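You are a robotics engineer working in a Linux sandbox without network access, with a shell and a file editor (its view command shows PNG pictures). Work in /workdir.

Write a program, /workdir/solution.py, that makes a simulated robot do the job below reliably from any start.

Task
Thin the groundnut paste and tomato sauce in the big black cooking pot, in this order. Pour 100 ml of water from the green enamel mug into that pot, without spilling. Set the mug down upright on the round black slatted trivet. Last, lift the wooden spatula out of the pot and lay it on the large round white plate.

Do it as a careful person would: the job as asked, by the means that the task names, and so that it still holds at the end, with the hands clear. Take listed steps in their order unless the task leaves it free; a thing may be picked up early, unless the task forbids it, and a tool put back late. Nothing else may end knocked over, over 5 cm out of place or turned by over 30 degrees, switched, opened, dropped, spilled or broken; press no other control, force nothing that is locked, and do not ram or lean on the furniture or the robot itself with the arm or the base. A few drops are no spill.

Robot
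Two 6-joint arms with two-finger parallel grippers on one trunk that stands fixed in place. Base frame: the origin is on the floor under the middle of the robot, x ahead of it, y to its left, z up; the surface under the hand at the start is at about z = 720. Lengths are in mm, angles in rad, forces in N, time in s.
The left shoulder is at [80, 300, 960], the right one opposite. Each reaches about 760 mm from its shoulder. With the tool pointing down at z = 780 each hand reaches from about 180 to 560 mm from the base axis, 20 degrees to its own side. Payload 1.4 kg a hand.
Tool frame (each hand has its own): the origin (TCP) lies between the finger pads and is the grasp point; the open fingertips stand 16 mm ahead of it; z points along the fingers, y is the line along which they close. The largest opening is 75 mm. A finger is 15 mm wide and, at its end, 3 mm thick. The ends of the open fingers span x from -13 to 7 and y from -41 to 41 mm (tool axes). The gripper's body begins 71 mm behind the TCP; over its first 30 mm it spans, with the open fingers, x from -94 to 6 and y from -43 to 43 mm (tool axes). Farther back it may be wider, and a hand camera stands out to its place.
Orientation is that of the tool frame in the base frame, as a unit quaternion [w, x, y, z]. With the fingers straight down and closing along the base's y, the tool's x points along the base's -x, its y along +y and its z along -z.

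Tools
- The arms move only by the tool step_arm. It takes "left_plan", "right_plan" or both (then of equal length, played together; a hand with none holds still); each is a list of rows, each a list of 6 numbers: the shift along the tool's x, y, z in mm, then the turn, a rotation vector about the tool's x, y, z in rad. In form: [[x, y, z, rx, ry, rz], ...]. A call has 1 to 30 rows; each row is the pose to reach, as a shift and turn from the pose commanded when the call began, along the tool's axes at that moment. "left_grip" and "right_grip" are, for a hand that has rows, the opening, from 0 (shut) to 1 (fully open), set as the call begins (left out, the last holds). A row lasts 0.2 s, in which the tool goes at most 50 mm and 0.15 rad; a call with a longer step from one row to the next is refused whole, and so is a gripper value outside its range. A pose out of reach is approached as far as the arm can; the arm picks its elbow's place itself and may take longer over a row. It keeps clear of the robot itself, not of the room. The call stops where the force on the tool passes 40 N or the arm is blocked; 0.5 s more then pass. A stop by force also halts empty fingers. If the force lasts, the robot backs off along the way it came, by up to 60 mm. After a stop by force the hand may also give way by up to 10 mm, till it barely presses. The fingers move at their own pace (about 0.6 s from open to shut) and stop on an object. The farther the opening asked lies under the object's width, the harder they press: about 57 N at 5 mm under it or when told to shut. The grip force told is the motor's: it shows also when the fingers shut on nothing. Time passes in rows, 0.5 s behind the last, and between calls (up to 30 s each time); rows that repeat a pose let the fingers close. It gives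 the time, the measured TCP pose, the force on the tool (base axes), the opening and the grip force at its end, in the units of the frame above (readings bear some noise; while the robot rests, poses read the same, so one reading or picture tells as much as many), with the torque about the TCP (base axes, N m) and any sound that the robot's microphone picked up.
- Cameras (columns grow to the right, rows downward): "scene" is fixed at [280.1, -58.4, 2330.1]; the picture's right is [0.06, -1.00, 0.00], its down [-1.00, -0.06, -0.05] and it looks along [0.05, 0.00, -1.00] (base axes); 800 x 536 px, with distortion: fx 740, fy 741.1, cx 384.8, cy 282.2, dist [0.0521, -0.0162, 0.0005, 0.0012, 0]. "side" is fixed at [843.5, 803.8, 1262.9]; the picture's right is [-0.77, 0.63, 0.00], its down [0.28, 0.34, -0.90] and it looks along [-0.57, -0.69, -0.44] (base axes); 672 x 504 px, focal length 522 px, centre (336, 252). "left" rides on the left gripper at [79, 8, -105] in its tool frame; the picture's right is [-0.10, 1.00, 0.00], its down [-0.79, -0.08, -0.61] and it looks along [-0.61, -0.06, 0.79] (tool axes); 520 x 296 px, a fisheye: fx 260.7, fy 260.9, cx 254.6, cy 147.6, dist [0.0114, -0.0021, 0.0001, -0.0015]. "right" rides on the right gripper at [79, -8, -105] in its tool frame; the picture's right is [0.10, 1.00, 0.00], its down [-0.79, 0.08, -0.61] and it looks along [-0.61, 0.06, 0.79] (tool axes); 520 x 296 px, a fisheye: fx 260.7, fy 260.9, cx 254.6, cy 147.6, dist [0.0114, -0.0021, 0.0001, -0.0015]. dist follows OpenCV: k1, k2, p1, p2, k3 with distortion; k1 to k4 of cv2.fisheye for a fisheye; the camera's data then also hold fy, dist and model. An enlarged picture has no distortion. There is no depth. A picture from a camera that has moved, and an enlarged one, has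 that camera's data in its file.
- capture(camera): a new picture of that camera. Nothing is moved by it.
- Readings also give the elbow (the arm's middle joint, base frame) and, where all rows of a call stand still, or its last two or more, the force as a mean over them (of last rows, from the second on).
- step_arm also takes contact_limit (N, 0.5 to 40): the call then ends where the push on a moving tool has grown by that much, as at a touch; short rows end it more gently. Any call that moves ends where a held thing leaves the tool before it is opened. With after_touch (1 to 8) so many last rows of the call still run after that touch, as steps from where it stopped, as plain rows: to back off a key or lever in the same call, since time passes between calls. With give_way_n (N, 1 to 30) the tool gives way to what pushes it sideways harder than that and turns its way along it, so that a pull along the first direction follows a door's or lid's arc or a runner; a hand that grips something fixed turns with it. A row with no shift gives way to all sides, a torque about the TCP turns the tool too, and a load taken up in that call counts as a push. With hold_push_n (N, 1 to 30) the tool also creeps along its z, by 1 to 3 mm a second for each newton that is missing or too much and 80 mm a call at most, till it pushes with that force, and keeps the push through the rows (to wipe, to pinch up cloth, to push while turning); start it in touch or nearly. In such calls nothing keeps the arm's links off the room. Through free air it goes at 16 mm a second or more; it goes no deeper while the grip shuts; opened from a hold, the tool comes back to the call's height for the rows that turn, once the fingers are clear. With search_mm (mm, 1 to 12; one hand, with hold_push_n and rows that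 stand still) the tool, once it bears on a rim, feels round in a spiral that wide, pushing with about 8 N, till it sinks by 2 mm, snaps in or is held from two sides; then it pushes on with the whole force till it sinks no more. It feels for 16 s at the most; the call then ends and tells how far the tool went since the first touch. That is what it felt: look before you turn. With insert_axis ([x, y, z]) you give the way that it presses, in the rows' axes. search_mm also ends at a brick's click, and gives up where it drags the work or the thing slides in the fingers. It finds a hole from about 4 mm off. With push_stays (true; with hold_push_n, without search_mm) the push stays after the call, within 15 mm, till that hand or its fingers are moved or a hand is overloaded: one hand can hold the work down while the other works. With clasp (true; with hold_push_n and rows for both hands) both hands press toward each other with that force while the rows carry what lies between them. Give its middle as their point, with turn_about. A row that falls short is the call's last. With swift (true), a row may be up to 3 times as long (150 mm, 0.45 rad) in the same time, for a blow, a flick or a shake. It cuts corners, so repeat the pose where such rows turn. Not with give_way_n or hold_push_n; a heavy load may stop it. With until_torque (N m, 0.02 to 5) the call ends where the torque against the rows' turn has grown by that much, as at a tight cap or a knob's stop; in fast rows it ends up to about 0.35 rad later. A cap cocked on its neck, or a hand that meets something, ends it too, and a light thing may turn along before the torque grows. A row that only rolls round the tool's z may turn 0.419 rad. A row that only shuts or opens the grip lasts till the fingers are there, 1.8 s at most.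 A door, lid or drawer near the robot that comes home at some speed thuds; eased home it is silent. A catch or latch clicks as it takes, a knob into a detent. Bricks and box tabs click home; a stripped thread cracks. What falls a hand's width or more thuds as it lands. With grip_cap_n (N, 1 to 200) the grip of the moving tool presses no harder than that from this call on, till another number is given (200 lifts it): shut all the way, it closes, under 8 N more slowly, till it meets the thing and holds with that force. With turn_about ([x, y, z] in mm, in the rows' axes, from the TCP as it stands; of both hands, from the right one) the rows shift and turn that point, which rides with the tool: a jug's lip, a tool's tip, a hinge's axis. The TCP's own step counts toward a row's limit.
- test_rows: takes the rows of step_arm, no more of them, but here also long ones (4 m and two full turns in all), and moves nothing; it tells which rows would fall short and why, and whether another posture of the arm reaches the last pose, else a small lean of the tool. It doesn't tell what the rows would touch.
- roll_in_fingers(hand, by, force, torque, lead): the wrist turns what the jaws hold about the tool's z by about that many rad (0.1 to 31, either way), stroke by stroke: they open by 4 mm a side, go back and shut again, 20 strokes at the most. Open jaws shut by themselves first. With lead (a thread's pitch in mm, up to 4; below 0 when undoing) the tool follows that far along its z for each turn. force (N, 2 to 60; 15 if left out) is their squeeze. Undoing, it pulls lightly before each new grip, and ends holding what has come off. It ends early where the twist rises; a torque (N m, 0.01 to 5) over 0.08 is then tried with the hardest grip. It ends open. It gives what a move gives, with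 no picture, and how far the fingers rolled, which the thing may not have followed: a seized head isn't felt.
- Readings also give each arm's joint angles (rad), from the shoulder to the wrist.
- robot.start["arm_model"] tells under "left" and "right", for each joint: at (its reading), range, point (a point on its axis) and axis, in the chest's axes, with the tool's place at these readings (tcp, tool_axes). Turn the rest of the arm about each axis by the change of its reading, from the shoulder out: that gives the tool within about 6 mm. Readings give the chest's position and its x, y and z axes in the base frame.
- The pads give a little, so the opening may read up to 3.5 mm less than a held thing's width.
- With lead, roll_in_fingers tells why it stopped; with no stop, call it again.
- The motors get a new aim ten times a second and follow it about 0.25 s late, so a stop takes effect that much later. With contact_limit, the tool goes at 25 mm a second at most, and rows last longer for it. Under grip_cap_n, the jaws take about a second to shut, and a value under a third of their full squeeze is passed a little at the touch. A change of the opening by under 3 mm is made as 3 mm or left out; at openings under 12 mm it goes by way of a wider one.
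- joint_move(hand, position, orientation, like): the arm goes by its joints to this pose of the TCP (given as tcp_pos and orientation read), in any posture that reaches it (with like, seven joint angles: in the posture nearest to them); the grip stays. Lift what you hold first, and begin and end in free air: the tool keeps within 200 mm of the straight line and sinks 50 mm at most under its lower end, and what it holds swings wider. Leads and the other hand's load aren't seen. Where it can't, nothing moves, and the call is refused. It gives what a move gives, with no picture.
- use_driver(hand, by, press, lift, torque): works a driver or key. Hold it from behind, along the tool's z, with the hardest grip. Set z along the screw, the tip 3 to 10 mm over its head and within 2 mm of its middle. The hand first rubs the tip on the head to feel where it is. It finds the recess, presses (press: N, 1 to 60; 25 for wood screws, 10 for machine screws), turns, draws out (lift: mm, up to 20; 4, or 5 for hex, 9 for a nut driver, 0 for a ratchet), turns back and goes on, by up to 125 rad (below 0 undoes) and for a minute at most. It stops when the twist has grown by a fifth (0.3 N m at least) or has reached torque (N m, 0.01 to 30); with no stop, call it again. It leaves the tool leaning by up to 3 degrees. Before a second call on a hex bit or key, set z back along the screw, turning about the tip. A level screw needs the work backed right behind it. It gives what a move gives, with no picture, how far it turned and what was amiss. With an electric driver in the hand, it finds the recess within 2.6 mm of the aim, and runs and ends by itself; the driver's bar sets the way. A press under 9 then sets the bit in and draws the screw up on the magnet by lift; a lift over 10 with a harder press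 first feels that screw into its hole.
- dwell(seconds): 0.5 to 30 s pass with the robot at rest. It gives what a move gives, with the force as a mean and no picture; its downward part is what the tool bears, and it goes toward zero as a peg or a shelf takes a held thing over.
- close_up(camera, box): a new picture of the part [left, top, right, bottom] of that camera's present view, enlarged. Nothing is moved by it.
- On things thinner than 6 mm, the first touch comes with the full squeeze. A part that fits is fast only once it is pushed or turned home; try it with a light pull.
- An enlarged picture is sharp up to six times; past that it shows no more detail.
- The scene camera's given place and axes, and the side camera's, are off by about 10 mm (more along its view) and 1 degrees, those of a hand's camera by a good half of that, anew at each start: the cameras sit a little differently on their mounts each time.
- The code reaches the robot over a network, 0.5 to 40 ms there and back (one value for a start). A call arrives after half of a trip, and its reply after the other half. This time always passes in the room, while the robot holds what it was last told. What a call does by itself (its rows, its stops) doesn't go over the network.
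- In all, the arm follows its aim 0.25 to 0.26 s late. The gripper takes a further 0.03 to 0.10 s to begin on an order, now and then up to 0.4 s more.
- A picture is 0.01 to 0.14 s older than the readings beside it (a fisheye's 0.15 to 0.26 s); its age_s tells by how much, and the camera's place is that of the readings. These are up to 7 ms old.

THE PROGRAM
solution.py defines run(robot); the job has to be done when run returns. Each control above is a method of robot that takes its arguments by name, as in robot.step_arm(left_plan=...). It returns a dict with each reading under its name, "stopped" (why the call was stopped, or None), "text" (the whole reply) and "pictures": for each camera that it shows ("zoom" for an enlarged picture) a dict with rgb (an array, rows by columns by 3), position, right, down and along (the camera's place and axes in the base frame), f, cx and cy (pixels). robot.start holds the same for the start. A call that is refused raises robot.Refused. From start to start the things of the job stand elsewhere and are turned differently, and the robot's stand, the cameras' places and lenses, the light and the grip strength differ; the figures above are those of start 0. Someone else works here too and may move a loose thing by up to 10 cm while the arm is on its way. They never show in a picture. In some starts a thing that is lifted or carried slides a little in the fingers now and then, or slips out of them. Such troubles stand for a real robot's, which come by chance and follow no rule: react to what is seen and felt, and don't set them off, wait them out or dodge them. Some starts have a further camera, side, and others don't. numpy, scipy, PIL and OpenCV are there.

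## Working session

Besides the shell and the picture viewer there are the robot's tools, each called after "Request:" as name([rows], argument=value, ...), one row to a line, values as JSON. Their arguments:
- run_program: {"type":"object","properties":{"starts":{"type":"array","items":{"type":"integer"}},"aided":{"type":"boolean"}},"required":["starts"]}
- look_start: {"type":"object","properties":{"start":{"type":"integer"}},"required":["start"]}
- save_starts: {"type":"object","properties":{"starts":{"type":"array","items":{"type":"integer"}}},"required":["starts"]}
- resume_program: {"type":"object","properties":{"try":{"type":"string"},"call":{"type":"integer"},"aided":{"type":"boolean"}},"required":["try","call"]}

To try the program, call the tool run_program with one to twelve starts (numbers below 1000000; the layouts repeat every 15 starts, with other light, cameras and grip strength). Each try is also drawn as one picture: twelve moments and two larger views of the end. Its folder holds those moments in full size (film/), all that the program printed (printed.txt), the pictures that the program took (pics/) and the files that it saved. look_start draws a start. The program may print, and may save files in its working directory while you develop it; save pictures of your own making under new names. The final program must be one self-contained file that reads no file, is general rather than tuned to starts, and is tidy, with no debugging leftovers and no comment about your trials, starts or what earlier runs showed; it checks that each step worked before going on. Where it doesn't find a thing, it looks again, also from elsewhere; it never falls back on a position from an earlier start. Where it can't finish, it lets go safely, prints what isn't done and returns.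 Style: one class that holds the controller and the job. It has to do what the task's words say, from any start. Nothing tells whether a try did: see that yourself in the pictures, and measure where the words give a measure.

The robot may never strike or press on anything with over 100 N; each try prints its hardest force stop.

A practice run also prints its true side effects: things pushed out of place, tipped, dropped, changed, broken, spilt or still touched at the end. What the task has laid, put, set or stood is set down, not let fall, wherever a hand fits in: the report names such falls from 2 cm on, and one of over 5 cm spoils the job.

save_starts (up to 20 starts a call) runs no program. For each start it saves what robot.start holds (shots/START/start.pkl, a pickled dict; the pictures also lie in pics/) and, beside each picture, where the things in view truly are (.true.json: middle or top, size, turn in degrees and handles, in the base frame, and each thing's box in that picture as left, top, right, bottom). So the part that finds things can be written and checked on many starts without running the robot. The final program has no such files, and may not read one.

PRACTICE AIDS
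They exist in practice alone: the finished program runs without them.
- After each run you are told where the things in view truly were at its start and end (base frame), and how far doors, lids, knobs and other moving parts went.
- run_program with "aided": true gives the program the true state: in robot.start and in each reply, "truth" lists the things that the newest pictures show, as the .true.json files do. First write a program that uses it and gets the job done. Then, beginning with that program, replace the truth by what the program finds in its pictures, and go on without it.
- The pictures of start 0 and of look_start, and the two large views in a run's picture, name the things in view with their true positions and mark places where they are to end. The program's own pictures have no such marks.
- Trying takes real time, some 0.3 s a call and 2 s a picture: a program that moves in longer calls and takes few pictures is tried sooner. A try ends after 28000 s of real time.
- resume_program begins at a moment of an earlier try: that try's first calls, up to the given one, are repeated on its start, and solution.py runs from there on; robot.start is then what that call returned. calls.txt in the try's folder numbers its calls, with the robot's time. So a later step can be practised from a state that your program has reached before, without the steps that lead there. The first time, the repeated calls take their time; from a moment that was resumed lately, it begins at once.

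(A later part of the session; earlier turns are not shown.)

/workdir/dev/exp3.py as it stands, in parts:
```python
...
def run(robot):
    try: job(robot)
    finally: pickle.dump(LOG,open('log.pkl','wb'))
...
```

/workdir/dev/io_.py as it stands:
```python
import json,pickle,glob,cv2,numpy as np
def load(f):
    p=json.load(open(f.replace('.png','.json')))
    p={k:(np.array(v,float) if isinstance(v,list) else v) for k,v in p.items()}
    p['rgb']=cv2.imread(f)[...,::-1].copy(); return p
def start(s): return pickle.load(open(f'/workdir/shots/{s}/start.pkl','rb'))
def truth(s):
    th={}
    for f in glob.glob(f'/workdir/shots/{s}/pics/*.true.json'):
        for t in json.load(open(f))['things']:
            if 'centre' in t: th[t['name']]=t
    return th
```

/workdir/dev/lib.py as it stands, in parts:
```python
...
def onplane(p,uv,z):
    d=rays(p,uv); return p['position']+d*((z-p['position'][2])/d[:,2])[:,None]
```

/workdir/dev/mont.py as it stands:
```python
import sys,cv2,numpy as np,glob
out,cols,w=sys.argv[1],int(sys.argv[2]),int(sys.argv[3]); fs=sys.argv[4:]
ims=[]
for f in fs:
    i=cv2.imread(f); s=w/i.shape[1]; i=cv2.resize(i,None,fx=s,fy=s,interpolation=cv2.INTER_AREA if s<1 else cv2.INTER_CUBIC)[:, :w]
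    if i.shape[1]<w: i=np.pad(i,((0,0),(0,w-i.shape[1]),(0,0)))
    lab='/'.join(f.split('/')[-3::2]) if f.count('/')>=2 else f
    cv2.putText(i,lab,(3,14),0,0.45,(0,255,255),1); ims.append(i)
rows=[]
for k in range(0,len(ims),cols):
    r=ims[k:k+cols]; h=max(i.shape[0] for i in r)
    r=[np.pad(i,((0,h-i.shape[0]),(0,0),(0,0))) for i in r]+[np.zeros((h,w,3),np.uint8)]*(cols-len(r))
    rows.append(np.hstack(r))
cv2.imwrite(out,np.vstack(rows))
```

Request:
run_program(starts=[0,11], aided=true)

```text
start 0: the program ran to its end; ended at 97 s after 81 calls; force stops 2, the hardest at 47 N; side effects: spilled 6 ml or g; something was spilt; picture: runs/004_start0/film.png
truly, at the start (base frame, mm): enamel mug middle [461.0, -278.0, 760.0], turned 17.0 degrees; black cooking pot middle [480.0, 18.0, 780.0], turned 180.0 degrees; trivet top [341.0, -513.0, 738.0], turned -13.0 degrees; wooden spatula middle [420.0, -55.0, 816.0], turned 64.0 degrees; dinner plate middle [366.0, 333.0, 732.0], turned -87.0 degrees; front left ring knob middle [617.0, -255.0, 767.0], turned to 0.0 degrees (shut 0.0, open 160.0); back left ring knob middle [617.0, -365.0, 767.0], turned to 0.0 degrees (shut 0.0, open 160.0); trivet middle [341.0, -513.0, 729.0], turned -13.0 degrees; groundnut bowl middle [625.0, 308.0, 754.0], turned 180.0 degrees; kitchen scale tare button middle [589.0, 448.0, 739.0], slid to -0.0 (shut 0.0, open 2.0); milk jug middle [615.0, 143.0, 770.0], turned -80.0 degrees; plastic jug middle [670.0, -423.0, 937.0], turned -4.0 degrees; back right ring knob middle [617.0, -500.0, 767.0], turned to 0.0 degrees (shut 0.0, open 160.0); groundnut paste middle [533.0, -22.0, 743.0]; large burner cap middle [758.0, -299.0, 830.0], turned -180.0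 degrees; kitchen scale middle [675.0, 503.0, 729.0], turned -90.0 degrees
truly, at the end (base frame, mm): enamel mug middle [356.0, -545.0, 778.0], turned -55.0 degrees; black cooking pot middle [480.0, 18.0, 780.0], turned -180.0 degrees; trivet top [341.0, -513.0, 738.0], turned -13.0 degrees; wooden spatula middle [358.0, 310.0, 748.0], turned 47.0 degrees; dinner plate middle [365.0, 334.0, 732.0], turned -86.0 degrees; trivet middle [341.0, -513.0, 729.0], turned -13.0 degrees; back right ring knob middle [617.0, -500.0, 767.0], turned to 0.0 degrees (shut 0.0, open 160.0); front right ring knob middle [617.0, -610.0, 767.0], turned to 0.0 degrees (shut 0.0, open 160.0); plastic jug middle [670.0, -423.0, 937.0], turned -4.0 degrees; back left ring knob middle [617.0, -365.0, 767.0], turned to 0.0 degrees (shut 0.0, open 160.0)
truly, parts that move: front left ring knob turns from 0 (shut) to 160 (open) degrees: 0 at the start, 0 to 0 on the way, 0 at the end; back left ring knob turns from 0 (shut) to 160 (open) degrees: 0 at the start, 0 to 0 on the way, 0 at the end; kitchen scale tare button slides from 0 (shut) to 2 (open) mm: -0 at the start, -0 to -0 on the way, -0 at the end; back right ring knob turns from 0 (shut) to 160 (open) degrees: 0 at the start, 0 to 0 on the way, 0 at the end; front right ring knob turns from 0 (shut) to 160 (open) degrees: 0 at the start, 0 to 0 on the way, 0 at the end; right table drawer slides from 0 (shut) to 320 (open) mm: -0 at the start, -0 to -0 on the way, -0 at the end
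.6, -97.7, 850.4] err [ 0.78 -1.34 11.49] [-1.3   0.02  0.18] F [0.2, 1.3, 3.3] open 24.4 57.2 q [0.653, 0.955, 0.0, 1.091, 1.002, 1.122, 1.792] {}
{'name': 'wooden spatula', 'centre': [426.0, -46.0, 811.0], 'size': [330.0, 67.0, 8.0], 'yaw': 64.0, 'tilt': 32, 'foot_top_z': [721.0, 901.0]}
{'name': 'wooden spatula', 'centre': [430.0, -32.0, 841.0], 'size': [330.0, 67.0, 8.0], 'yaw': 60.0, 'tilt': 29, 'foot_top_z': [755.0, 926.0]}
flat t 81.4 pos [398.8, -93.9, 901.2] err [-1.21  2.08 -5.56] [-10.86   4.92  -0.11] F [0.1, 1.5, 0.2] open 24.4 57.4 q [0.764, 1.073, 0.0, 0.525, 1.522, 1.524, 1.881] {}
{'name': 'wooden spatula', 'centre': [436.0, -24.0, 888.0], 'size': [330.0, 67.0, 8.0], 'yaw': 61.0, 'tilt': 9, 'foot_top_z': [859.0, 916.0]}
STOP stopped in row 20 (left hand): the force on the tool passed its limit at 40 N (the readings are from after the stop); the commanded pose is now the measured one
overplate t 85.9 pos [301.6, 249.8, 757.3] err [0. 0. 0.] [0. 0. 0.] F [0.2, 0.0, 1.5] open 24.4 57.3 q [0.026, 0.393, 0.0, 2.388, 0.335, 1.515, 0.901] {}
{'name': 'wooden spatula', 'centre': [361.0, 314.0, 756.0], 'size': [330.0, 67.0, 8.0], 'yaw': 47.0, 'tilt': 2, 'foot_top_z': [748.0, 763.0]}
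down t 86.8 pos [301.2, 249.8, 756.2] err [-0.4  0.   8.9] [-0.15  0.06 -0.  ] F [-3.2, 0.8, 11.5] open 24.4 57.4 q [0.024, 0.398, 0.0, 2.388, 0.332, 1.513, 0.901] {}
down t 87.7 pos [300.0, 248.6, 752.1] err [-1.6 -1.2 14.8] [-0.59  0.73 -0.18] F [-2.5, 2.4, 20.1] open 24.4 56.9 q [0.026, 0.419, 0.0, 2.382, 0.326, 1.504, 0.901] {}
down t 88.6 pos [298.5, 247.2, 747.4] err [-3.1 -2.6 20.1] [-1.15  1.09 -0.41] F [-5.5, 2.4, 25.2] open 24.2 56.7 q [0.026, 0.442, 0.0, 2.382, 0.312, 1.494, 0.894] {}
down t 89.5 pos [296.7, 247.2, 745.1] err [-4.9 -2.6 27.8] [-1.53  1.92 -0.69] F [-6.1, 3.3, 35.7] open 24.2 57.0 q [0.021, 0.456, 0.0, 2.379, 0.316, 1.487, 0.885] {}
STOP stopped in row 2 (left hand): the force on the tool passed its limit at 47 N (the readings are from after the stop); the commanded pose is now the measured one
down t 90.3 pos [297.3, 245.1, 755.0] err [0. 0. 0.] [0. 0. 0.] F [0.6, 1.7, 8.3] open 24.2 56.8 q [0.016, 0.433, 0.0, 2.358, 0.372, 1.468, 0.88] {}
down t 91.2 pos [296.1, 244.2, 748.9] err [-1.2 -0.9  3.9] [-0.6   0.49  0.13] F [-0.2, 0.4, 16.4] open 24.2 56.9 q [0.016, 0.459, 0.0, 2.36, 0.351, 1.459, 0.881] {}
{'name': 'wooden spatula', 'centre': [358.0, 310.0, 748.0], 'size': [330.0, 67.0, 8.0], 'yaw': 47.0, 'tilt': 1, 'foot_top_z': [742.0, 753.0]}

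start 11: the program ran to its end; ended at 99 s after 81 calls; force stops 0; side effects: jug tipped; spilled 124 ml or g; jug was pushed out of place; something was spilt; picture: runs/004_start11/film.png
truly, at the start (base frame, mm): enamel mug middle [472.0, -85.0, 760.0], turned 168.0 degrees; black cooking pot middle [480.0, 204.0, 780.0], turned 180.0 degrees; trivet top [409.0, -335.0, 738.0], turned -30.0 degrees; wooden spatula middle [420.0, 131.0, 816.0], turned 64.0 degrees; dinner plate middle [410.0, 504.0, 732.0], turned 180.0 degrees; trivet middle [409.0, -335.0, 729.0], turned -30.0 degrees; groundnut paste middle [533.0, 164.0, 743.0]; milk jug middle [615.0, 329.0, 770.0], turned -80.0 degrees; back left ring knob middle [617.0, -265.0, 767.0], turned to 0.0 degrees (shut 0.0, open 160.0); back right ring knob middle [617.0, -400.0, 767.0], turned to 0.0 degrees (shut 0.0, open 160.0); plastic jug middle [670.0, -323.0, 937.0], turned -4.0 degrees; front left ring knob middle [617.0, -155.0, 767.0], turned to 0.0 degrees (shut 0.0, open 160.0); front right ring knob middle [617.0, -510.0, 767.0], turned to 0.0 degrees (shut 0.0, open 160.0); groundnut bowl middle [625.0, 494.0, 754.0], turned 180.0 degrees; salt dish middle [735.0, 324.0, 743.0], turned 180.0 degrees; large burner cap middle [758.0, -199.0, 830.0], turned -180.0 degrees
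truly, at the end (base frame, mm): enamel mug middle [560.0, -303.0, 760.0], turned -167.0 degrees; black cooking pot middle [480.0, 203.0, 780.0], turned -180.0 degrees; trivet top [409.0, -335.0, 738.0], turned -30.0 degrees; wooden spatula middle [419.0, 515.0, 748.0], turned 51.0 degrees; dinner plate middle [410.0, 504.0, 732.0], turned -180.0 degrees; back left ring knob middle [617.0, -265.0, 767.0], turned to 0.6 degrees (shut 0.0, open 160.0); plastic jug middle [697.0, -425.0, 888.0], turned 16.0 degrees; back right ring knob middle [617.0, -400.0, 767.0], turned to 0.5 degrees (shut 0.0, open 160.0); front left ring knob middle [617.0, -155.0, 767.0], turned to 0.0 degrees (shut 0.0, open 160.0); large burner cap middle [758.0, -199.0, 830.0], turned -180.0 degrees; trivet middle [409.0, -335.0, 729.0], turned -30.0 degrees; front right ring knob middle [617.0, -510.0, 767.0], turned to 0.0 degrees (shut 0.0, open 160.0); pan support middle [891.0, -194.0, 828.0], turned 180.0 degrees; pan support middle [897.0, -452.0, 828.0], turned 178.0 degrees; medium burner cap middle [1018.0, -207.0, 830.0], turned 180.0 degrees
truly, parts that move: back left ring knob turns from 0 (shut) to 160 (open) degrees: 0 at the start, 0 to 0.6 on the way, 0.6 at the end; back right ring knob turns from 0 (shut) to 160 (open) degrees: 0 at the start, 0 to 0.5 on the way, 0.5 at the end; front left ring knob turns from 0 (shut) to 160 (open) degrees: 0 at the start, 0 to 0 on the way, 0 at the end; front right ring knob turns from 0 (shut) to 160 (open) degrees: 0 at the start, 0 to 0 on the way, 0 at the end; kitchen scale tare button slides from 0 (shut) to 2 (open) mm: -0 at the start, -0 to -0 on the way, -0 at the end; left table drawer slides from 0 (shut) to 320 (open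) mm: 0 at the start, 0 to 0 on the way, 0 at the end
9557652679)) (array([-0.28,  0.58,  1.47,  1.18, -0.43, -1.38]), np.float64(0.3579280950421231))
splook t 70.6 pos [411.9, 124.0, 921.5] err [-2.93  3.59  2.24] [ 0.6  -0.02 -0.32] F [-4.4, 0.9, 0.4] open 74.9 0.1 q [0.194, 0.606, 0.0, 1.4, 1.26, 1.161, 1.281] {}
shut t 77.0 pos [401.2, 87.8, 858.6] err [ 4.68  1.16 21.79] [-2.31  0.12  1.49] F [0.6, 4.1, 7.7] open 24.5 60.2 q [0.271, 0.656, 0.0, 1.602, 0.96, 1.103, 1.389] {}
{'name': 'wooden spatula', 'centre': [439.0, 154.0, 804.0], 'size': [330.0, 67.0, 8.0], 'yaw': 65.0, 'tilt': 29, 'foot_top_z': [721.0, 887.0]}
{'name': 'wooden spatula', 'centre': [433.0, 166.0, 834.0], 'size': [330.0, 67.0, 8.0], 'yaw': 65.0, 'tilt': 26, 'foot_top_z': [755.0, 912.0]}
flat t 82.6 pos [397.0, 90.6, 898.1] err [-3.01  0.58 -8.66] [-0.06  1.54 -0.37] F [0.5, 0.3, -2.2] open 24.5 60.0 q [0.506, 0.529, 0.0, 1.461, 1.182, 1.716, 1.62] {}
{'name': 'wooden spatula', 'centre': [442.0, 181.0, 900.0], 'size': [330.0, 67.0, 8.0], 'yaw': 64.0, 'tilt': 8, 'foot_top_z': [873.0, 928.0]}
overplate t 87.4 pos [354.7, 439.1, 805.1] err [-0.66  0.21  3.1 ] [ 0.19  0.11 -0.04] F [0.7, -1.2, 1.4] open 24.5 60.0 q [-0.461, 0.428, 0.0, 2.025, 0.546, 1.637, 0.405] {}
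{'name': 'wooden spatula', 'centre': [418.0, 513.0, 807.0], 'size': [330.0, 67.0, 8.0], 'yaw': 50.0, 'tilt': 8, 'foot_top_z': [781.0, 833.0]}
down t 88.3 pos [354.4, 439.3, 795.6] err [-0.96  0.41  3.6 ] [ 0.15  0.21 -0.14] F [-0.4, -0.2, 2.3] open 24.5 60.2 q [-0.461, 0.449, 0.0, 2.039, 0.511, 1.637, 0.405] {}
down t 89.3 pos [354.8, 439.8, 784.3] err [-0.56  0.91  2.3 ] [ 0.1   0.32 -0.14] F [1.4, -0.6, 1.5] open 24.5 59.4 q [-0.461, 0.48, 0.0, 2.046, 0.475, 1.637, 0.405] {}
down t 90.2 pos [355.6, 439.6, 775.5] err [0.24 0.71 3.5 ] [ 0.3   0.16 -0.14] F [-1.0, 0.2, 2.7] open 24.5 59.7 q [-0.461, 0.503, 0.0, 2.054, 0.442, 1.637, 0.405] {}
down t 91.1 pos [355.1, 440.1, 764.8] err [-0.26  1.21  2.8 ] [ 0.15  0.21 -0.14] F [-0.7, -1.0, 3.8] open 24.5 59.4 q [-0.463, 0.532, 0.0, 2.063, 0.403, 1.637, 0.403] {}
down t 92.1 pos [355.7, 440.1, 758.4] err [0.34 1.21 6.4 ] [ 0.31  0.16 -0.24] F [-0.7, 0.2, 3.5] open 24.5 60.0 q [-0.461, 0.552, 0.0, 2.066, 0.38, 1.637, 0.401] {}
down t 93.0 pos [355.8, 440.2, 757.2] err [ 0.44  1.31 15.2 ] [ 0.2   0.11 -0.25] F [-2.3, -1.3, 11.6] open 24.5 59.9 q [-0.461, 0.555, 0.0, 2.068, 0.375, 1.637, 0.401] {}
{'name': 'wooden spatula', 'centre': [419.0, 515.0, 748.0], 'size': [330.0, 67.0, 8.0], 'yaw': 51.0, 'tilt': 0, 'foot_top_z': [743.0, 753.0]}
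```

```bash
cd /workdir; ls runs/004_start0; cut -c1-220 runs/004_start0/printed.txt | head -40; echo; cut -c1-220 runs/004_start11/printed.txt | head -36
```

```text
calls.txt
film
film.png
log.pkl
pics
printed.txt
solution.py
az 3.1402612176513753 dyaw 10
ik (array([-0.15,  0.5 ,  2.1 ,  0.  ,  0.34, -0.24]), np.float64(0.9534829682077346))
at t 18.2 pos [469.2, -315.7, 790.0] err [1.37 0.36 4.3 ] [-0.2  -0.64  0.39] F [-4.5, 0.2, 2.1] open 40.9 0.0 q [-0.148, 0.497, 0.0, 2.103, 0.003, 1.236, -0.237] {}
shut t 20.3 pos [469.7, -315.8, 790.7] err [1.87 0.26 5.  ] [-0.04 -0.83  0.29] F [-1.1, 0.9, 1.8] open 6.6 57.1 q [-0.15, 0.496, 0.0, 2.103, 0.0, 1.232, -0.236] {}
{'name': 'enamel mug', 'centre': [478.0, -278.0, 761.0], 'size': [118.0, 86.0, 80.0], 'yaw': -3.0, 'tilt': 2, 'foot_top_z': [719.0, 803.0], 'handles': [[534.0, -281.0, 773.0]]}
lift t 22.7 pos [449.7, -315.3, 828.4] err [-13.13   0.76 -17.3 ] [-0.22  3.52  0.02] F [0.1, 0.3, -8.0] open 6.2 56.6 q [-0.15, 0.372, 0.0, 2.068, 0.234, 1.246, -0.237] {}
{'name': 'enamel mug', 'centre': [455.0, -278.0, 797.0], 'size': [118.0, 86.0, 80.0], 'yaw': -6.0, 'tilt': 2, 'foot_top_z': [755.0, 839.0], 'handles': [[512.0, -284.0, 806.0]]}
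over t 30.3 pos [547.5, -107.8, 948.7] err [ -9.01  -2.55 -26.26] [-1.75  4.57  0.94] F [6.2, 2.6, -1.9] open 6.2 57.3 q [0.48, 0.55, 0.0, 1.379, 0.529, 1.852, -0.201] {}
(array([ 0.48,  0.52,  1.37,  0.49, -0.3 , -0.19]), np.float64(0.7993111413443))
tilt38 t 32.0 pos [532.0, -88.2, 950.8] err [ -8.6   -2.22 -27.8 ] [-1.41  4.91  0.64] F [4.3, 3.7, -2.1] open 6.2 56.8 q [0.574, 0.518, 0.0, 1.464, 0.445, 2.005, -0.216] {}
{'name': 'enamel mug', 'centre': [543.0, -69.0, 910.0], 'size': [118.0, 86.0, 80.0], 'yaw': 14.0, 'tilt': 36, 'foot_top_z': [838.0, 981.0], 'handles': [[592.0, -51.0, 935.0]]}
tilt50 t 34.1 pos [527.5, -79.6, 953.8] err [ -6.79  -1.27 -26.46] [-1.38  4.42  1.07] F [3.5, 2.8, -2.6] open 6.2 57.0 q [0.654, 0.504, 0.0, 1.583, 0.253, 2.201, -0.339] {}
{'name': 'enamel mug', 'centre': [544.0, -66.0, 913.0], 'size': [118.0, 86.0, 80.0], 'yaw': 19.0, 'tilt': 48, 'foot_top_z': [836.0, 990.0], 'handles': [[588.0, -44.0, 942.0]]}
tilt58 t 35.9 pos [524.1, -72.4, 959.8] err [ -5.06  -0.28 -19.01] [-0.63  3.71  1.03] F [2.1, 1.7, -1.3] open 6.2 57.6 q [0.705, 0.503, 0.0, 1.651, 0.103, 2.323, -0.436] {}
{'name': 'enamel mug', 'centre': [544.0, -63.0, 921.0], 'size': [118.0, 86.0, 80.0], 'yaw': 22.0, 'tilt': 56, 'foot_top_z': [842.0, 999.0], 'handles': [[585.0, -37.0, 952.0]]}
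{'name': 'enamel mug', 'centre': [271.0, -527.0, 843.0], 'size': [118.0, 86.0, 80.0], 'yaw': -56.0, 'tilt': 1, 'foot_top_z': [802.0, 885.0], 'handles': [[303.0, -574.0, 855.0]]} {'name': 'trivet', 'centre': [341.0, -513.
above t 55.2 pos [307.5, -545.2, 837.8] err [-10.68   7.16  -8.9 ] [ 1.07  2.15 -0.02] F [-2.0, 1.7, -1.2] open 6.2 56.7 q [-0.888, 0.152, 0.0, 2.354, 0.056, 1.312, -0.112] {}
{'name': 'enamel mug', 'centre': [338.0, -530.0, 807.0], 'size': [118.0, 86.0, 80.0], 'yaw': -56.0, 'tilt': 3, 'foot_top_z': [763.0, 850.0], 'handles': [[369.0, -577.0, 820.0]]}
down t 56.2 pos [310.5, -549.2, 832.4] err [-7.68  3.16 -4.3 ] [0.64 1.79 0.09] F [-1.5, 0.3, 0.0] open 6.2 57.1 q [-0.89, 0.18, 0.0, 2.354, 0.017, 1.312, -0.112] {}
down t 57.1 pos [310.9, -548.9, 822.2] err [-7.28  3.46 -4.5 ] [0.64 1.79 0.09] F [-1.2, -1.0, -0.2] open 6.2 56.9 q [-0.888, 0.211, 0.0, 2.37, -0.028, 1.312, -0.11] {}
down t 58.0 pos [311.1, -549.3, 812.5] err [-7.08  3.06 -4.2 ] [ 0.68  1.79 -0.01] F [-0.4, -1.6, 0.1] open 6.2 56.5 q [-0.888, 0.243, 0.0, 2.382, -0.073, 1.312, -0.11] {}
down t 58.9 pos [313.2, -551.4, 810.7] err [-4.98  0.96  4.  ] [ 0.11  1.22 -0.08] F [-2.2, -0.1, 7.6] open 6.2 56.9 q [-0.888, 0.253, 0.0, 2.386, -0.103, 1.312, -0.106] {}
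down t 59.8 pos [324.1, -559.8, 810.1] err [ 5.92 -7.44 13.4 ] [-1.66 -1.76  0.  ] F [-2.8, 1.5, 8.4] open 6.2 57.2 q [-0.888, 0.283, 0.0, 2.391, -0.195, 1.293, -0.098] {}
down t 60.7 pos [326.4, -561.3, 808.9] err [ 8.22 -8.94 22.2 ] [-2.   -2.54  0.16] F [-3.7, 2.6, 15.9] open 6.2 57.4 q [-0.89, 0.291, 0.0, 2.391, -0.218, 1.286, -0.096] {}
{'name': 'enamel mug', 'centre': [356.0, -545.0, 779.0], 'size': [118.0, 86.0, 80.0], 'yaw': -55.0, 'tilt': 1, 'foot_top_z': [738.0, 819.0], 'handles': [[388.0, -591.0, 790.0]]}
open t 62.5 pos [321.3, -555.8, 792.1] err [ 3.12 -3.44  5.4 ] [-0.11 -0.88  0.19] F [0.3, -1.7, 0.8] open 41.1 0.1 q [-0.89, 0.34, 0.0, 2.396, -0.225, 1.29, -0.096] {}
{'name': 'enamel mug', 'centre': [356.0, -545.0, 778.0], 'size': [118.0, 86.0, 80.0], 'yaw': -55.0, 'tilt': 0, 'foot_top_z': [738.0, 818.0], 'handles': [[388.0, -591.0, 789.0]]}
ik (array([-0.65,  0.96,  1.08,  1.  , -0.43, -1.79]), np.float64(0.2696279069513732)) (array([-0.65,  0.92,  0.88,  1.25, -0.43, -1.79]), np.float64(0.26485780978652373))
splook t 71.0 pos [414.6, -62.0, 921.2] err [-0.23  3.59  1.94] [ 0.6  -0.1   0.12] F [-3.6, 2.4, -0.4] open 75.0 0.1 q [0.581, 0.892, 0.0, 0.909, 1.286, 1.148, 1.712] {}
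shut t 77.3 pos [397.6, -97.7, 850.4] err [ 0.78 -1.34 11.49] [-1.3   0.02  0.18] F [0.2, 1.3, 3.3] open 24.4 57.2 q [0.653, 0.955, 0.0, 1.091, 1.002, 1.122, 1.792] {}
{'name': 'wooden spatula', 'centre': [426.0, -46.0, 811.0], 'size': [330.0, 67.0, 8.0], 'yaw': 64.0, 'tilt': 32, 'foot_top_z': [721.0, 901.0]}
{'name': 'wooden spatula', 'centre': [430.0, -32.0, 841.0], 'size': [330.0, 67.0, 8.0], 'yaw': 60.0, 'tilt': 29, 'foot_top_z': [755.0, 926.0]}
flat t 81.4 pos [398.8, -93.9, 901.2] err [-1.21  2.08 -5.56] [-10.86   4.92  -0.11] F [0.1, 1.5, 0.2] open 24.4 57.4 q [0.764, 1.073, 0.0, 0.525, 1.522, 1.524, 1.881] {}
{'name': 'wooden spatula', 'centre': [436.0, -24.0, 888.0], 'size': [330.0, 67.0, 8.0], 'yaw': 61.0, 'tilt': 9, 'foot_top_z': [859.0, 916.0]}
STOP stopped in row 20 (left hand): the force on the tool passed its limit at 40 N (the readings are from after the stop); the commanded pose is now the measured one
overplate t 85.9 pos [301.6, 249.8, 757.3] err [0. 0. 0.] [0. 0. 0.] F [0.2, 0.0, 1.5] open 24.4 57.3 q [0.026, 0.393, 0.0, 2.388, 0.335, 1.515, 0.901] {}
{'name': 'wooden spatula', 'centre': [361.0, 314.0, 756.0], 'size': [330.0, 67.0, 8.0], 'yaw': 47.0, 'tilt': 2, 'foot_top_z': [748.0, 763.0]}
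down t 86.8 pos [301.2, 249.8, 756.2] err [-0.4  0.   8.9] [-0.15  0.06 -0.  ] F [-3.2, 0.8, 11.5] open 24.4 57.4 q [0.024, 0.398, 0.0, 2.388, 0.332, 1.513, 0.901] {}
down t 87.7 pos [300.0, 248.6, 752.1] err [-1.6 -1.2 14.8] [-0.59  0.73 -0.18] F [-2.5, 2.4, 20.1] open 24.4 56.9 q [0.026, 0.419, 0.0, 2.382, 0.326, 1.504, 0.901] {}
down t 88.6 pos [298.5, 247.2, 747.4] err [-3.1 -2.6 20.1] [-1.15  1.09 -0.41] F [-5.5, 2.4, 25.2] open 24.2 56.7 q [0.026, 0.442, 0.0, 2.382, 0.312, 1.494, 0.894] {}

az 27.55756404680586 dyaw -10
ik (array([ 0.35,  0.6 ,  1.95, -0.02,  0.1 ,  0.12]), np.float64(1.107592448685028))
at t 19.3 pos [482.7, -122.1, 788.4] err [0.17 1.07 4.2 ] [ 0.31 -0.32 -0.27] F [-1.1, -0.1, 1.3] open 40.9 0.0 q [0.349, 0.599, 0.0, 1.95, -0.023, 1.468, 0.127] {}
shut t 21.2 pos [483.5, -123.1, 788.2] err [0.97 0.07 4.  ] [ 0.1  -0.52  0.14] F [-1.9, -1.1, 2.1] open 7.0 60.0 q [0.347, 0.6, 0.0, 1.95, -0.026, 1.468, 0.119] {}
{'name': 'enamel mug', 'centre': [461.0, -87.0, 763.0], 'size': [118.0, 86.0, 80.0], 'yaw': -177.0, 'tilt': 5, 'foot_top_z': [718.0, 807.0], 'handles': [[404.0, -91.0, 772.0]]}
lift t 23.6 pos [464.6, -130.9, 822.6] err [-12.93  -7.73 -21.6 ] [-1.93  3.48 -0.09] F [0.0, -0.4, -4.9] open 7.0 60.1 q [0.349, 0.49, 0.0, 1.92, 0.19, 1.478, 0.117] {}
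{'name': 'enamel mug', 'centre': [440.0, -97.0, 796.0], 'size': [118.0, 86.0, 80.0], 'yaw': -177.0, 'tilt': 4, 'foot_top_z': [751.0, 842.0], 'handles': [[384.0, -100.0, 810.0]]}
over t 29.9 pos [553.9, 6.1, 950.1] err [-20.76 -90.27 -24.86] [ 6.28 13.71 -7.26] F [9.5, 6.4, -1.1] open 7.0 59.6 q [0.59, 0.93, 0.0, 0.672, 0.923, 1.676, -0.056] {}
(array([ 0.75,  1.17,  0.24,  0.97, -0.3 , -0.19]), np.float64(-0.25754663008793616))
tilt38 t 31.6 pos [537.2, 23.4, 956.8] err [-17.19 -87.57 -21.8 ] [ 6.65 14.33 -7.7 ] F [7.1, 5.7, -0.1] open 7.0 59.4 q [0.674, 0.866, 0.0, 0.787, 0.848, 1.829, -0.065] {}
{'name': 'enamel mug', 'centre': [514.0, 41.0, 912.0], 'size': [118.0, 86.0, 80.0], 'yaw': -159.0, 'tilt': 19, 'foot_top_z': [853.0, 970.0], 'handles': [[458.0, 24.0, 914.0]]}
tilt50 t 33.8 pos [530.9, 29.7, 962.5] err [-15.44 -87.07 -17.76] [ 6.65 14.26 -7.4 ] F [4.9, 4.1, -1.8] open 7.0 60.2 q [0.749, 0.801, 0.0, 0.948, 0.696, 2.025, -0.155] {}
{'name': 'enamel mug', 'centre': [514.0, 41.0, 911.0], 'size': [118.0, 86.0, 80.0], 'yaw': -156.0, 'tilt': 31, 'foot_top_z': [844.0, 978.0], 'handles': [[459.0, 22.0, 908.0]]}
tilt58 t 35.6 pos [525.5, 36.8, 962.9] err [-14.3  -84.68 -15.91] [ 6.66 14.01 -7.13] F [3.0, 1.9, -2.5] open 7.0 60.1 q [0.801, 0.773, 0.0, 1.056, 0.565, 2.157, -0.23] {}
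{'name': 'enamel mug', 'centre': [513.0, 44.0, 909.0], 'size': [118.0, 86.0, 80.0], 'yaw': -153.0, 'tilt': 39, 'foot_top_z': [837.0, 981.0], 'handles': [[459.0, 23.0, 901.0]]}
{'name': 'enamel mug', 'centre': [557.0, -42.0, 843.0], 'size': [118.0, 86.0, 80.0], 'yaw': -167.0, 'tilt': 3, 'foot_top_z': [800.0, 886.0], 'handles': [[501.0, -55.0, 852.0]]} {'name': 'trivet', 'centre': [409.0, -335.0
above t 52.4 pos [584.4, -418.0, 847.7] err [436.88 282.61  25.1 ] [ 1.34  1.43 35.54] F [-11.1, 7.8, -2.0] open 7.3 60.2 q [-0.309, 0.925, 0.0, 1.045, 0.75, 1.255, -0.101] {}
{'name': 'enamel mug', 'centre': [571.0, -365.0, 829.0], 'size': [118.0, 86.0, 80.0], 'yaw': 165.0, 'tilt': 14, 'foot_top_z': [773.0, 886.0], 'handles': [[519.0, -352.0, 850.0]]}
down t 53.4 pos [584.5, -418.1, 845.8] err [436.98 282.51  33.2 ] [ 1.79  1.27 35.54] F [-6.5, 4.3, 1.2] open 7.3 60.5 q [-0.312, 0.93, 0.0, 1.044, 0.749, 1.248, -0.101] {}
down t 54.3 pos [585.1, -416.9, 839.6] err [437.58 283.71  37.  ] [ 2.29  1.03 35.78] F [-2.9, 4.2, 3.1] open 7.3 59.6 q [-0.312, 0.944, 0.0, 1.045, 0.738, 1.236, -0.101] {}
down t 55.2 pos [585.1, -414.6, 829.5] err [437.58 286.01  36.9 ] [ 3.1   0.95 36.  ] F [-3.9, 4.0, 4.3] open 7.3 59.9 q [-0.312, 0.958, 0.0, 1.063, 0.712, 1.223, -0.101] {}
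down t 56.1 pos [584.2, -412.7, 818.5] err [436.68 287.91  35.9 ] [ 4.08  1.28 36.26] F [-0.6, 4.5, 3.5] open 7.3 59.9 q [-0.312, 0.981, 0.0, 1.063, 0.702, 1.213, -0.101] {}
down t 57.1 pos [583.6, -410.9, 810.4] err [436.08 289.71  37.8 ] [ 4.7   1.39 36.55] F [-4.3, 4.6, 4.6] open 7.3 60.2 q [-0.312, 0.995, 0.0, 1.068, 0.691, 1.204, -0.103] {}
down t 58.0 pos [583.6, -410.6, 808.8] err [436.08 290.01  46.2 ] [ 4.7   1.39 36.55] F [-5.9, 5.8, 7.9] open 7.3 59.8 q [-0.312, 0.997, 0.0, 1.072, 0.686, 1.203, -0.103] {}
{'name': 'enamel mug', 'centre': [569.0, -356.0, 795.0], 'size': [118.0, 86.0, 80.0], 'yaw': 167.0, 'tilt': 18, 'foot_top_z': [735.0, 855.0], 'handles': [[517.0, -346.0, 818.0]]}
open t 59.8 pos [587.6, -420.2, 800.6] err [440.08 280.41  38.  ] [ 2.36  0.98 35.92] F [-7.4, 5.2, 3.8] open 41.6 2.1 q [-0.318, 1.007, 0.0, 1.086, 0.637, 1.232, -0.108] {}
{'name': 'enamel mug', 'centre': [560.0, -303.0, 760.0], 'size': [118.0, 86.0, 80.0], 'yaw': -167.0, 'tilt': 0, 'foot_top_z': [720.0, 800.0], 'handles': [[505.0, -316.0, 771.0]]}
ik (array([-0.28,  0.67,  1.6 ,  0.94, -0.43, -1.38]), np.float64(0.5920679557652679)) (array([-0.28,  0.58,  1.47,  1.18, -0.43, -1.38]), np.float64(0.3579280950421231))
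splook t 70.6 pos [411.9, 124.0, 921.5] err [-2.93  3.59  2.24] [ 0.6  -0.02 -0.32] F [-4.4, 0.9, 0.4] open 74.9 0.1 q [0.194, 0.606, 0.0, 1.4, 1.26, 1.161, 1.281] {}
shut t 77.0 pos [401.2, 87.8, 858.6] err [ 4.68  1.16 21.79] [-2.31  0.12  1.49] F [0.6, 4.1, 7.7] open 24.5 60.2 q [0.271, 0.656, 0.0, 1.602, 0.96, 1.103, 1.389] {}
{'name': 'wooden spatula', 'centre': [439.0, 154.0, 804.0], 'size': [330.0, 67.0, 8.0], 'yaw': 65.0, 'tilt': 29, 'foot_top_z': [721.0, 887.0]}
{'name': 'wooden spatula', 'centre': [433.0, 166.0, 834.0], 'size': [330.0, 67.0, 8.0], 'yaw': 65.0, 'tilt': 26, 'foot_top_z': [755.0, 912.0]}
flat t 82.6 pos [397.0, 90.6, 898.1] err [-3.01  0.58 -8.66] [-0.06  1.54 -0.37] F [0.5, 0.3, -2.2] open 24.5 60.0 q [0.506, 0.529, 0.0, 1.461, 1.182, 1.716, 1.62] {}
{'name': 'wooden spatula', 'centre': [442.0, 181.0, 900.0], 'size': [330.0, 67.0, 8.0], 'yaw': 64.0, 'tilt': 8, 'foot_top_z': [873.0, 928.0]}
overplate t 87.4 pos [354.7, 439.1, 805.1] err [-0.66  0.21  3.1 ] [ 0.19  0.11 -0.04] F [0.7, -1.2, 1.4] open 24.5 60.0 q [-0.461, 0.428, 0.0, 2.025, 0.546, 1.637, 0.405] {}
{'name': 'wooden spatula', 'centre': [418.0, 513.0, 807.0], 'size': [330.0, 67.0, 8.0], 'yaw': 50.0, 'tilt': 8, 'foot_top_z': [781.0, 833.0]}
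```

View /workdir/runs/004_start11/film.png

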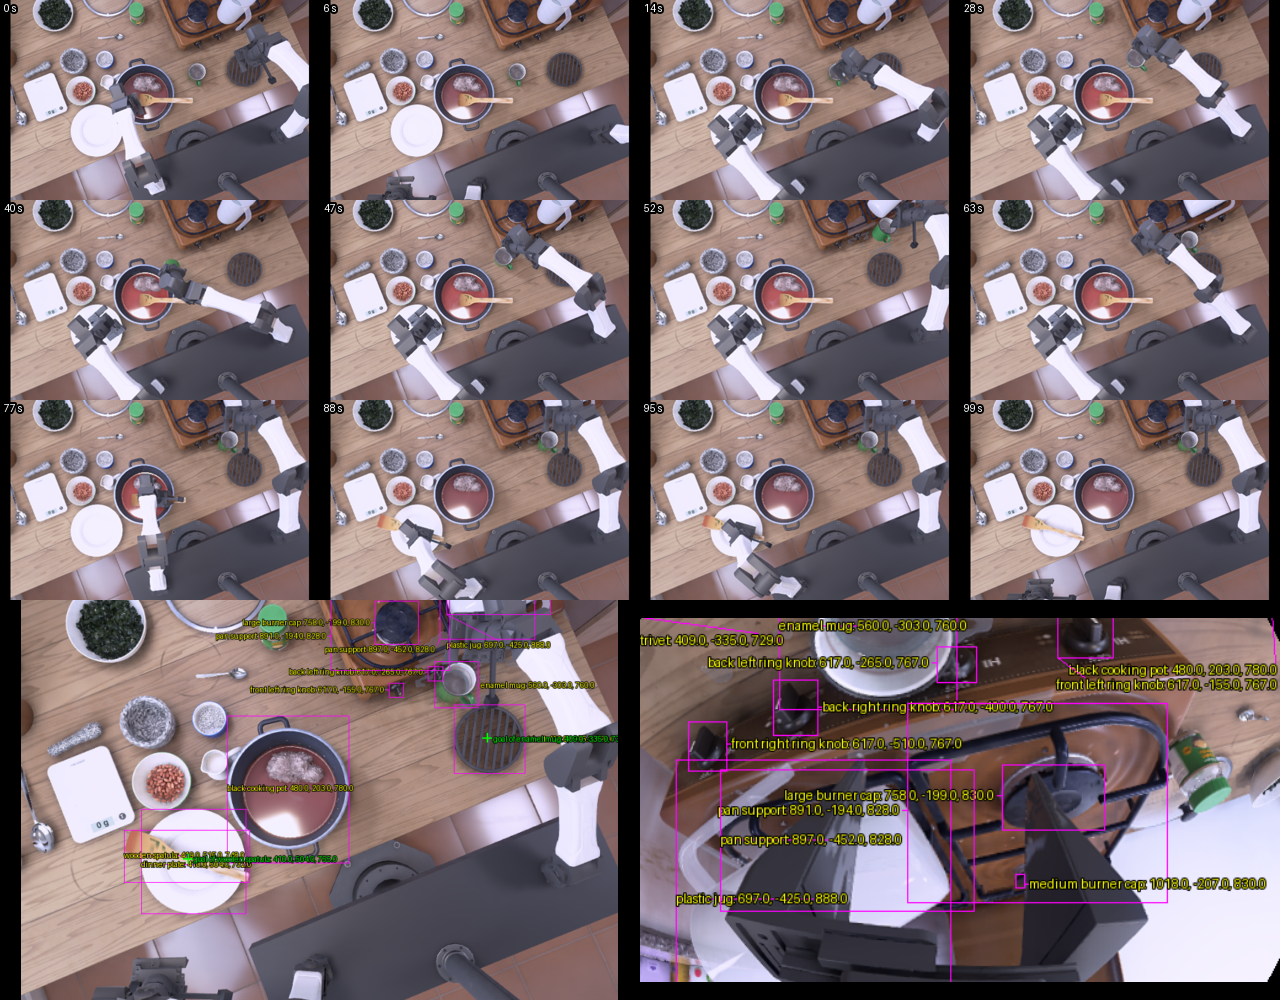

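```bash
cd /workdir; cat >> dev/io_.py <<'E'
def log(run):
    L=pickle.load(open(f'/workdir/runs/{run}/log.pkl','rb'))
    for e in L: e['pic']['rgb']=cv2.imdecode(e.pop('png'),1)
    return L
def tagged(run): return {e['tag']:e for e in log(run)}
def tr(e,n):
    for t in e['truth'] or []:
        if t['name']==n and 'centre' in t: return t
def montage(out,ims,cols,w,labs=None):
    r=[]
    for k,i in enumerate(ims):
        if i.ndim==2: i=np.dstack([i]*3)
        i=np.ascontiguousarray(i.astype(np.uint8)); s=w/i.shape[1]
        i=cv2.resize(i,(w,int(i.shape[0]*s)),interpolation=cv2.INTER_AREA if s<1 else cv2.INTER_CUBIC)
        if labs: cv2.putText(i,str(labs[k]),(3,14),0,0.5,(255,255,0),1)
        r.append(i)
    rows=[]
    for k in range(0,len(r),cols):
        q=r[k:k+cols]; h=max(i.shape[0] for i in q)
        rows.append(np.hstack([np.pad(i,((0,h-i.shape[0]),(0,0),(0,0))) for i in q]+[np.zeros((h,w,3),np.uint8)]*(cols-len(q))))
    cv2.imwrite('/workdir/view/'+out,np.vstack(rows)[...,::-1])
E
cat > dev/show.py <<'E'
import sys; from io_ import *
# show.py out cols width run[,run] tag tag...
ims=[];labs=[]
for r in sys.argv[4].split(','):
    L=log(r)
    for t in sys.argv[5:]:
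        for e in L:
            if e['tag']==t or (t.endswith('*') and e['tag'].startswith(t[:-1])): ims.append(e['pic']['rgb']); labs.append(r[4:]+' '+e['tag'])
montage(sys.argv[1],ims,int(sys.argv[2]),int(sys.argv[3]),labs)
E
cd dev; python3 show.py a.png 3 480 004_start0 obs pour_r pour_l obs_pot look_z after_z pour38_z pour50_z pour58_z; python3 show.py b.png 3 480 004_start0 triv_hi triv_lo set sp_look sp_pre sp_at sp_lift sp_flat sp_end clear end
```

```text
(no output)
```

View /workdir/view/a.png

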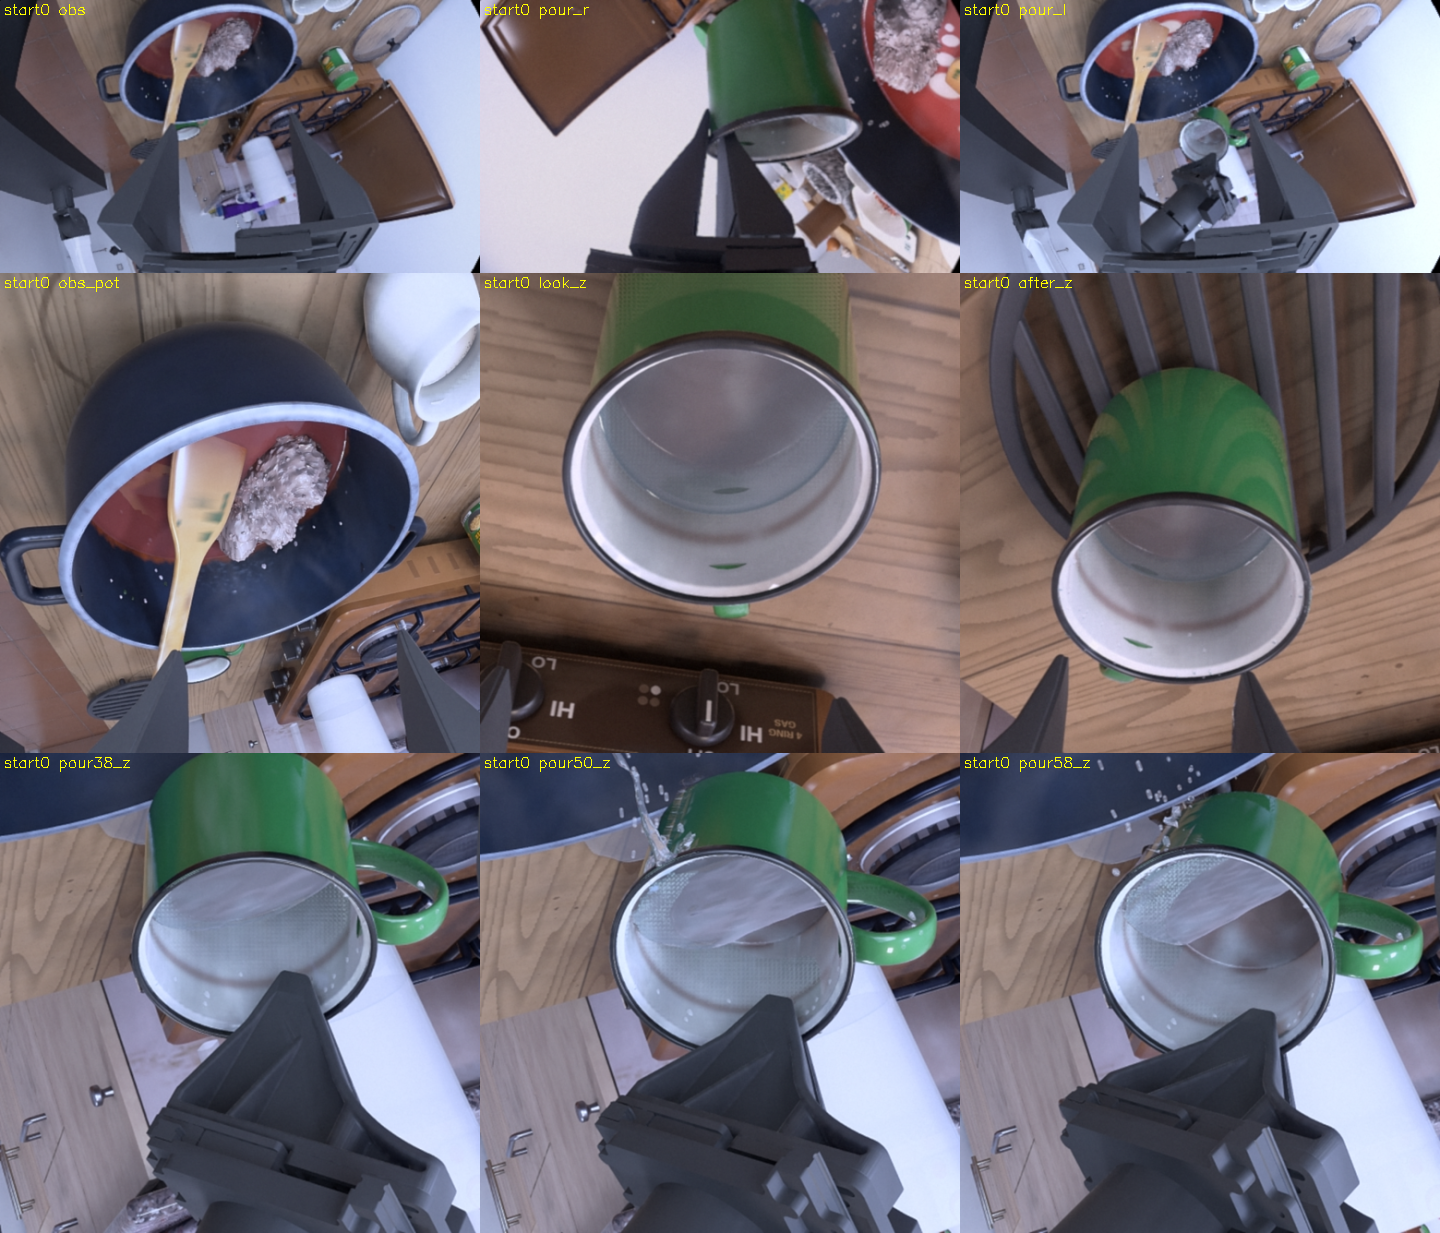

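View /workdir/view/b.png

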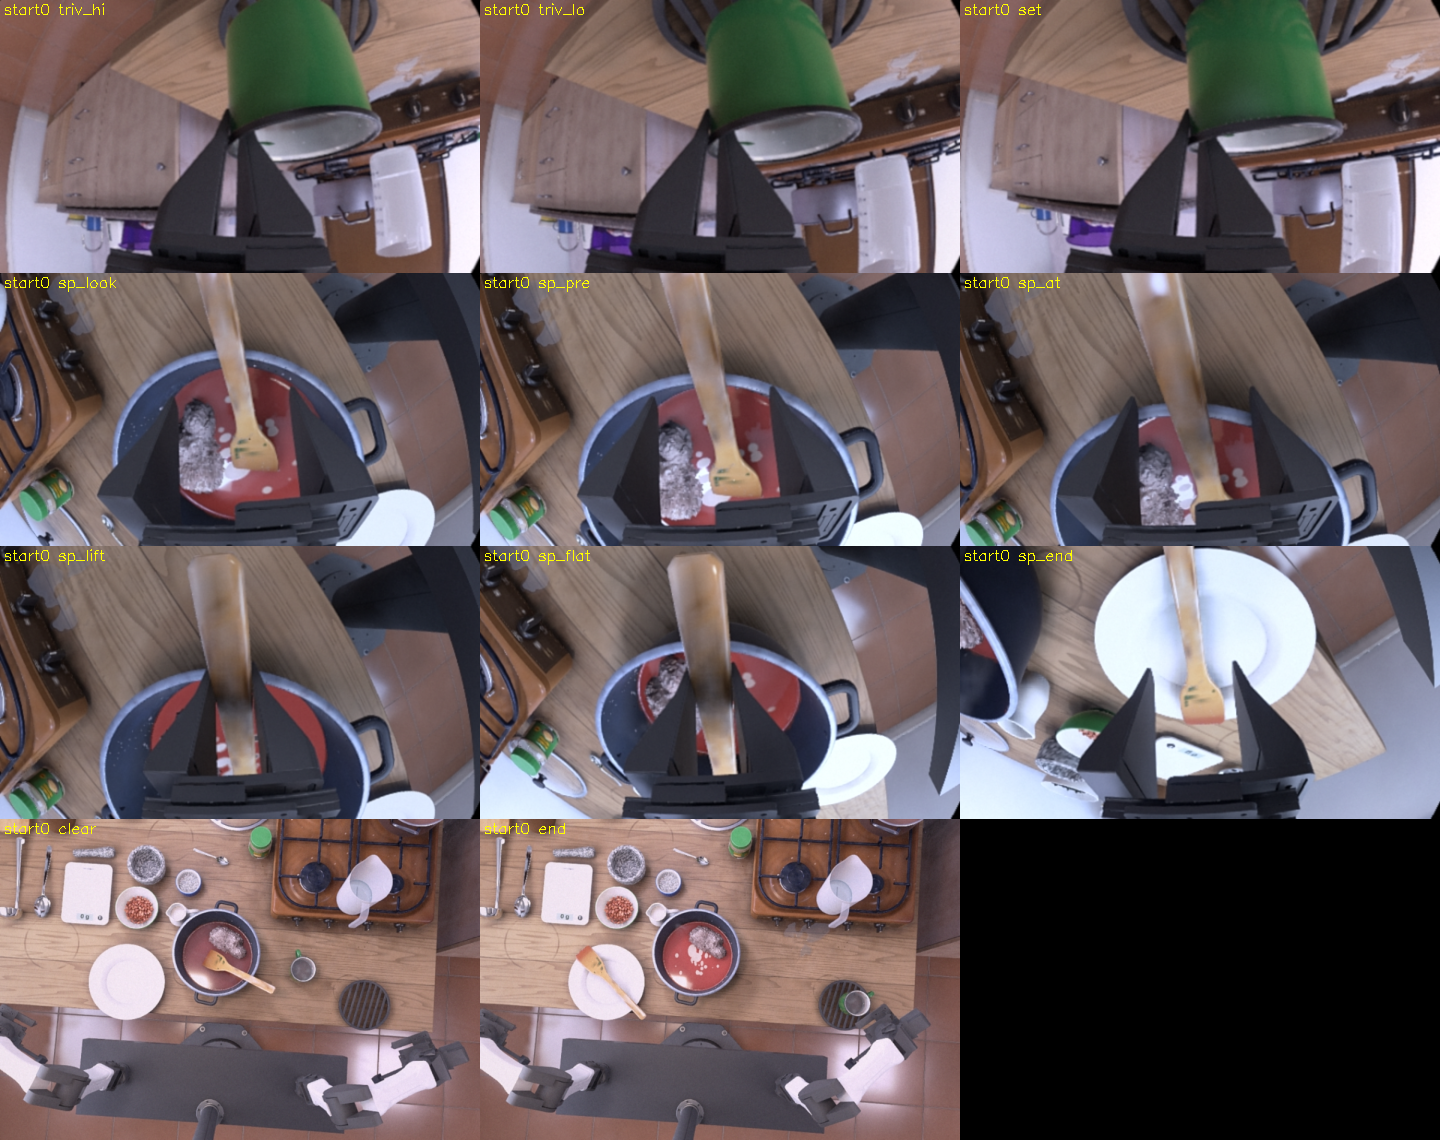

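```bash
cd /workdir; ls runs/004_start0/film; head -45 runs/004_start0/calls.txt | tr '\n' ';'; python3 dev/mont.py view/a.png 2 800 $(ls runs/004_start0/film/*.png | sed -n 3,6p); cd dev; python3 -c "
from lib import *; from io_ import *
e=tagged('004_start0')['end']; print(onplane(e['pic'],[(520,210),(560,190)],720))
cv2.imwrite('../view/b.png',cv2.resize(e['pic']['rgb'][120:300,400:660,::-1],None,fx=4,fy=4,interpolation=cv2.INTER_CUBIC))"
```

```text
00_0s.png
01_6s.png
02_14s.png
03_29s.png
04_44s.png
05_50s.png
06_58s.png
07_65s.png
08_77s.png
09_91s.png
10_97s.png
11_97s.png
1 3.0 s step_arm;2 5.9 s step_arm;3 5.9 s capture;4 5.9 s capture;5 5.9 s capture;6 5.9 s close_up;7 6.0 s close_up;8 10.3 s step_arm;9 10.3 s capture;10 10.3 s close_up;11 13.7 s step_arm;12 13.7 s capture;13 13.7 s close_up;14 14.8 s step_arm;15 15.8 s step_arm;16 15.8 s capture;17 15.8 s close_up;18 17.3 s step_arm;19 18.2 s step_arm;20 18.2 s capture;21 20.3 s step_arm;22 20.3 s capture;23 22.7 s step_arm;24 22.7 s capture;25 29.2 s step_arm;26 30.3 s step_arm;27 32.0 s step_arm;28 32.0 s close_up;29 34.1 s step_arm;30 34.1 s close_up;31 35.9 s step_arm;32 40.4 s dwell;33 40.4 s close_up;34 40.4 s capture;35 40.4 s capture;36 43.7 s step_arm;37 50.2 s step_arm;38 52.8 s step_arm;39 52.8 s capture;40 52.8 s capture;41 54.3 s step_arm;42 55.2 s step_arm;43 55.2 s capture;44 56.2 s step_arm;45 57.1 s step_arm;[[ 541.16 -339.55  720.  ]
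 [ 589.71 -424.27  720.  ]]
```

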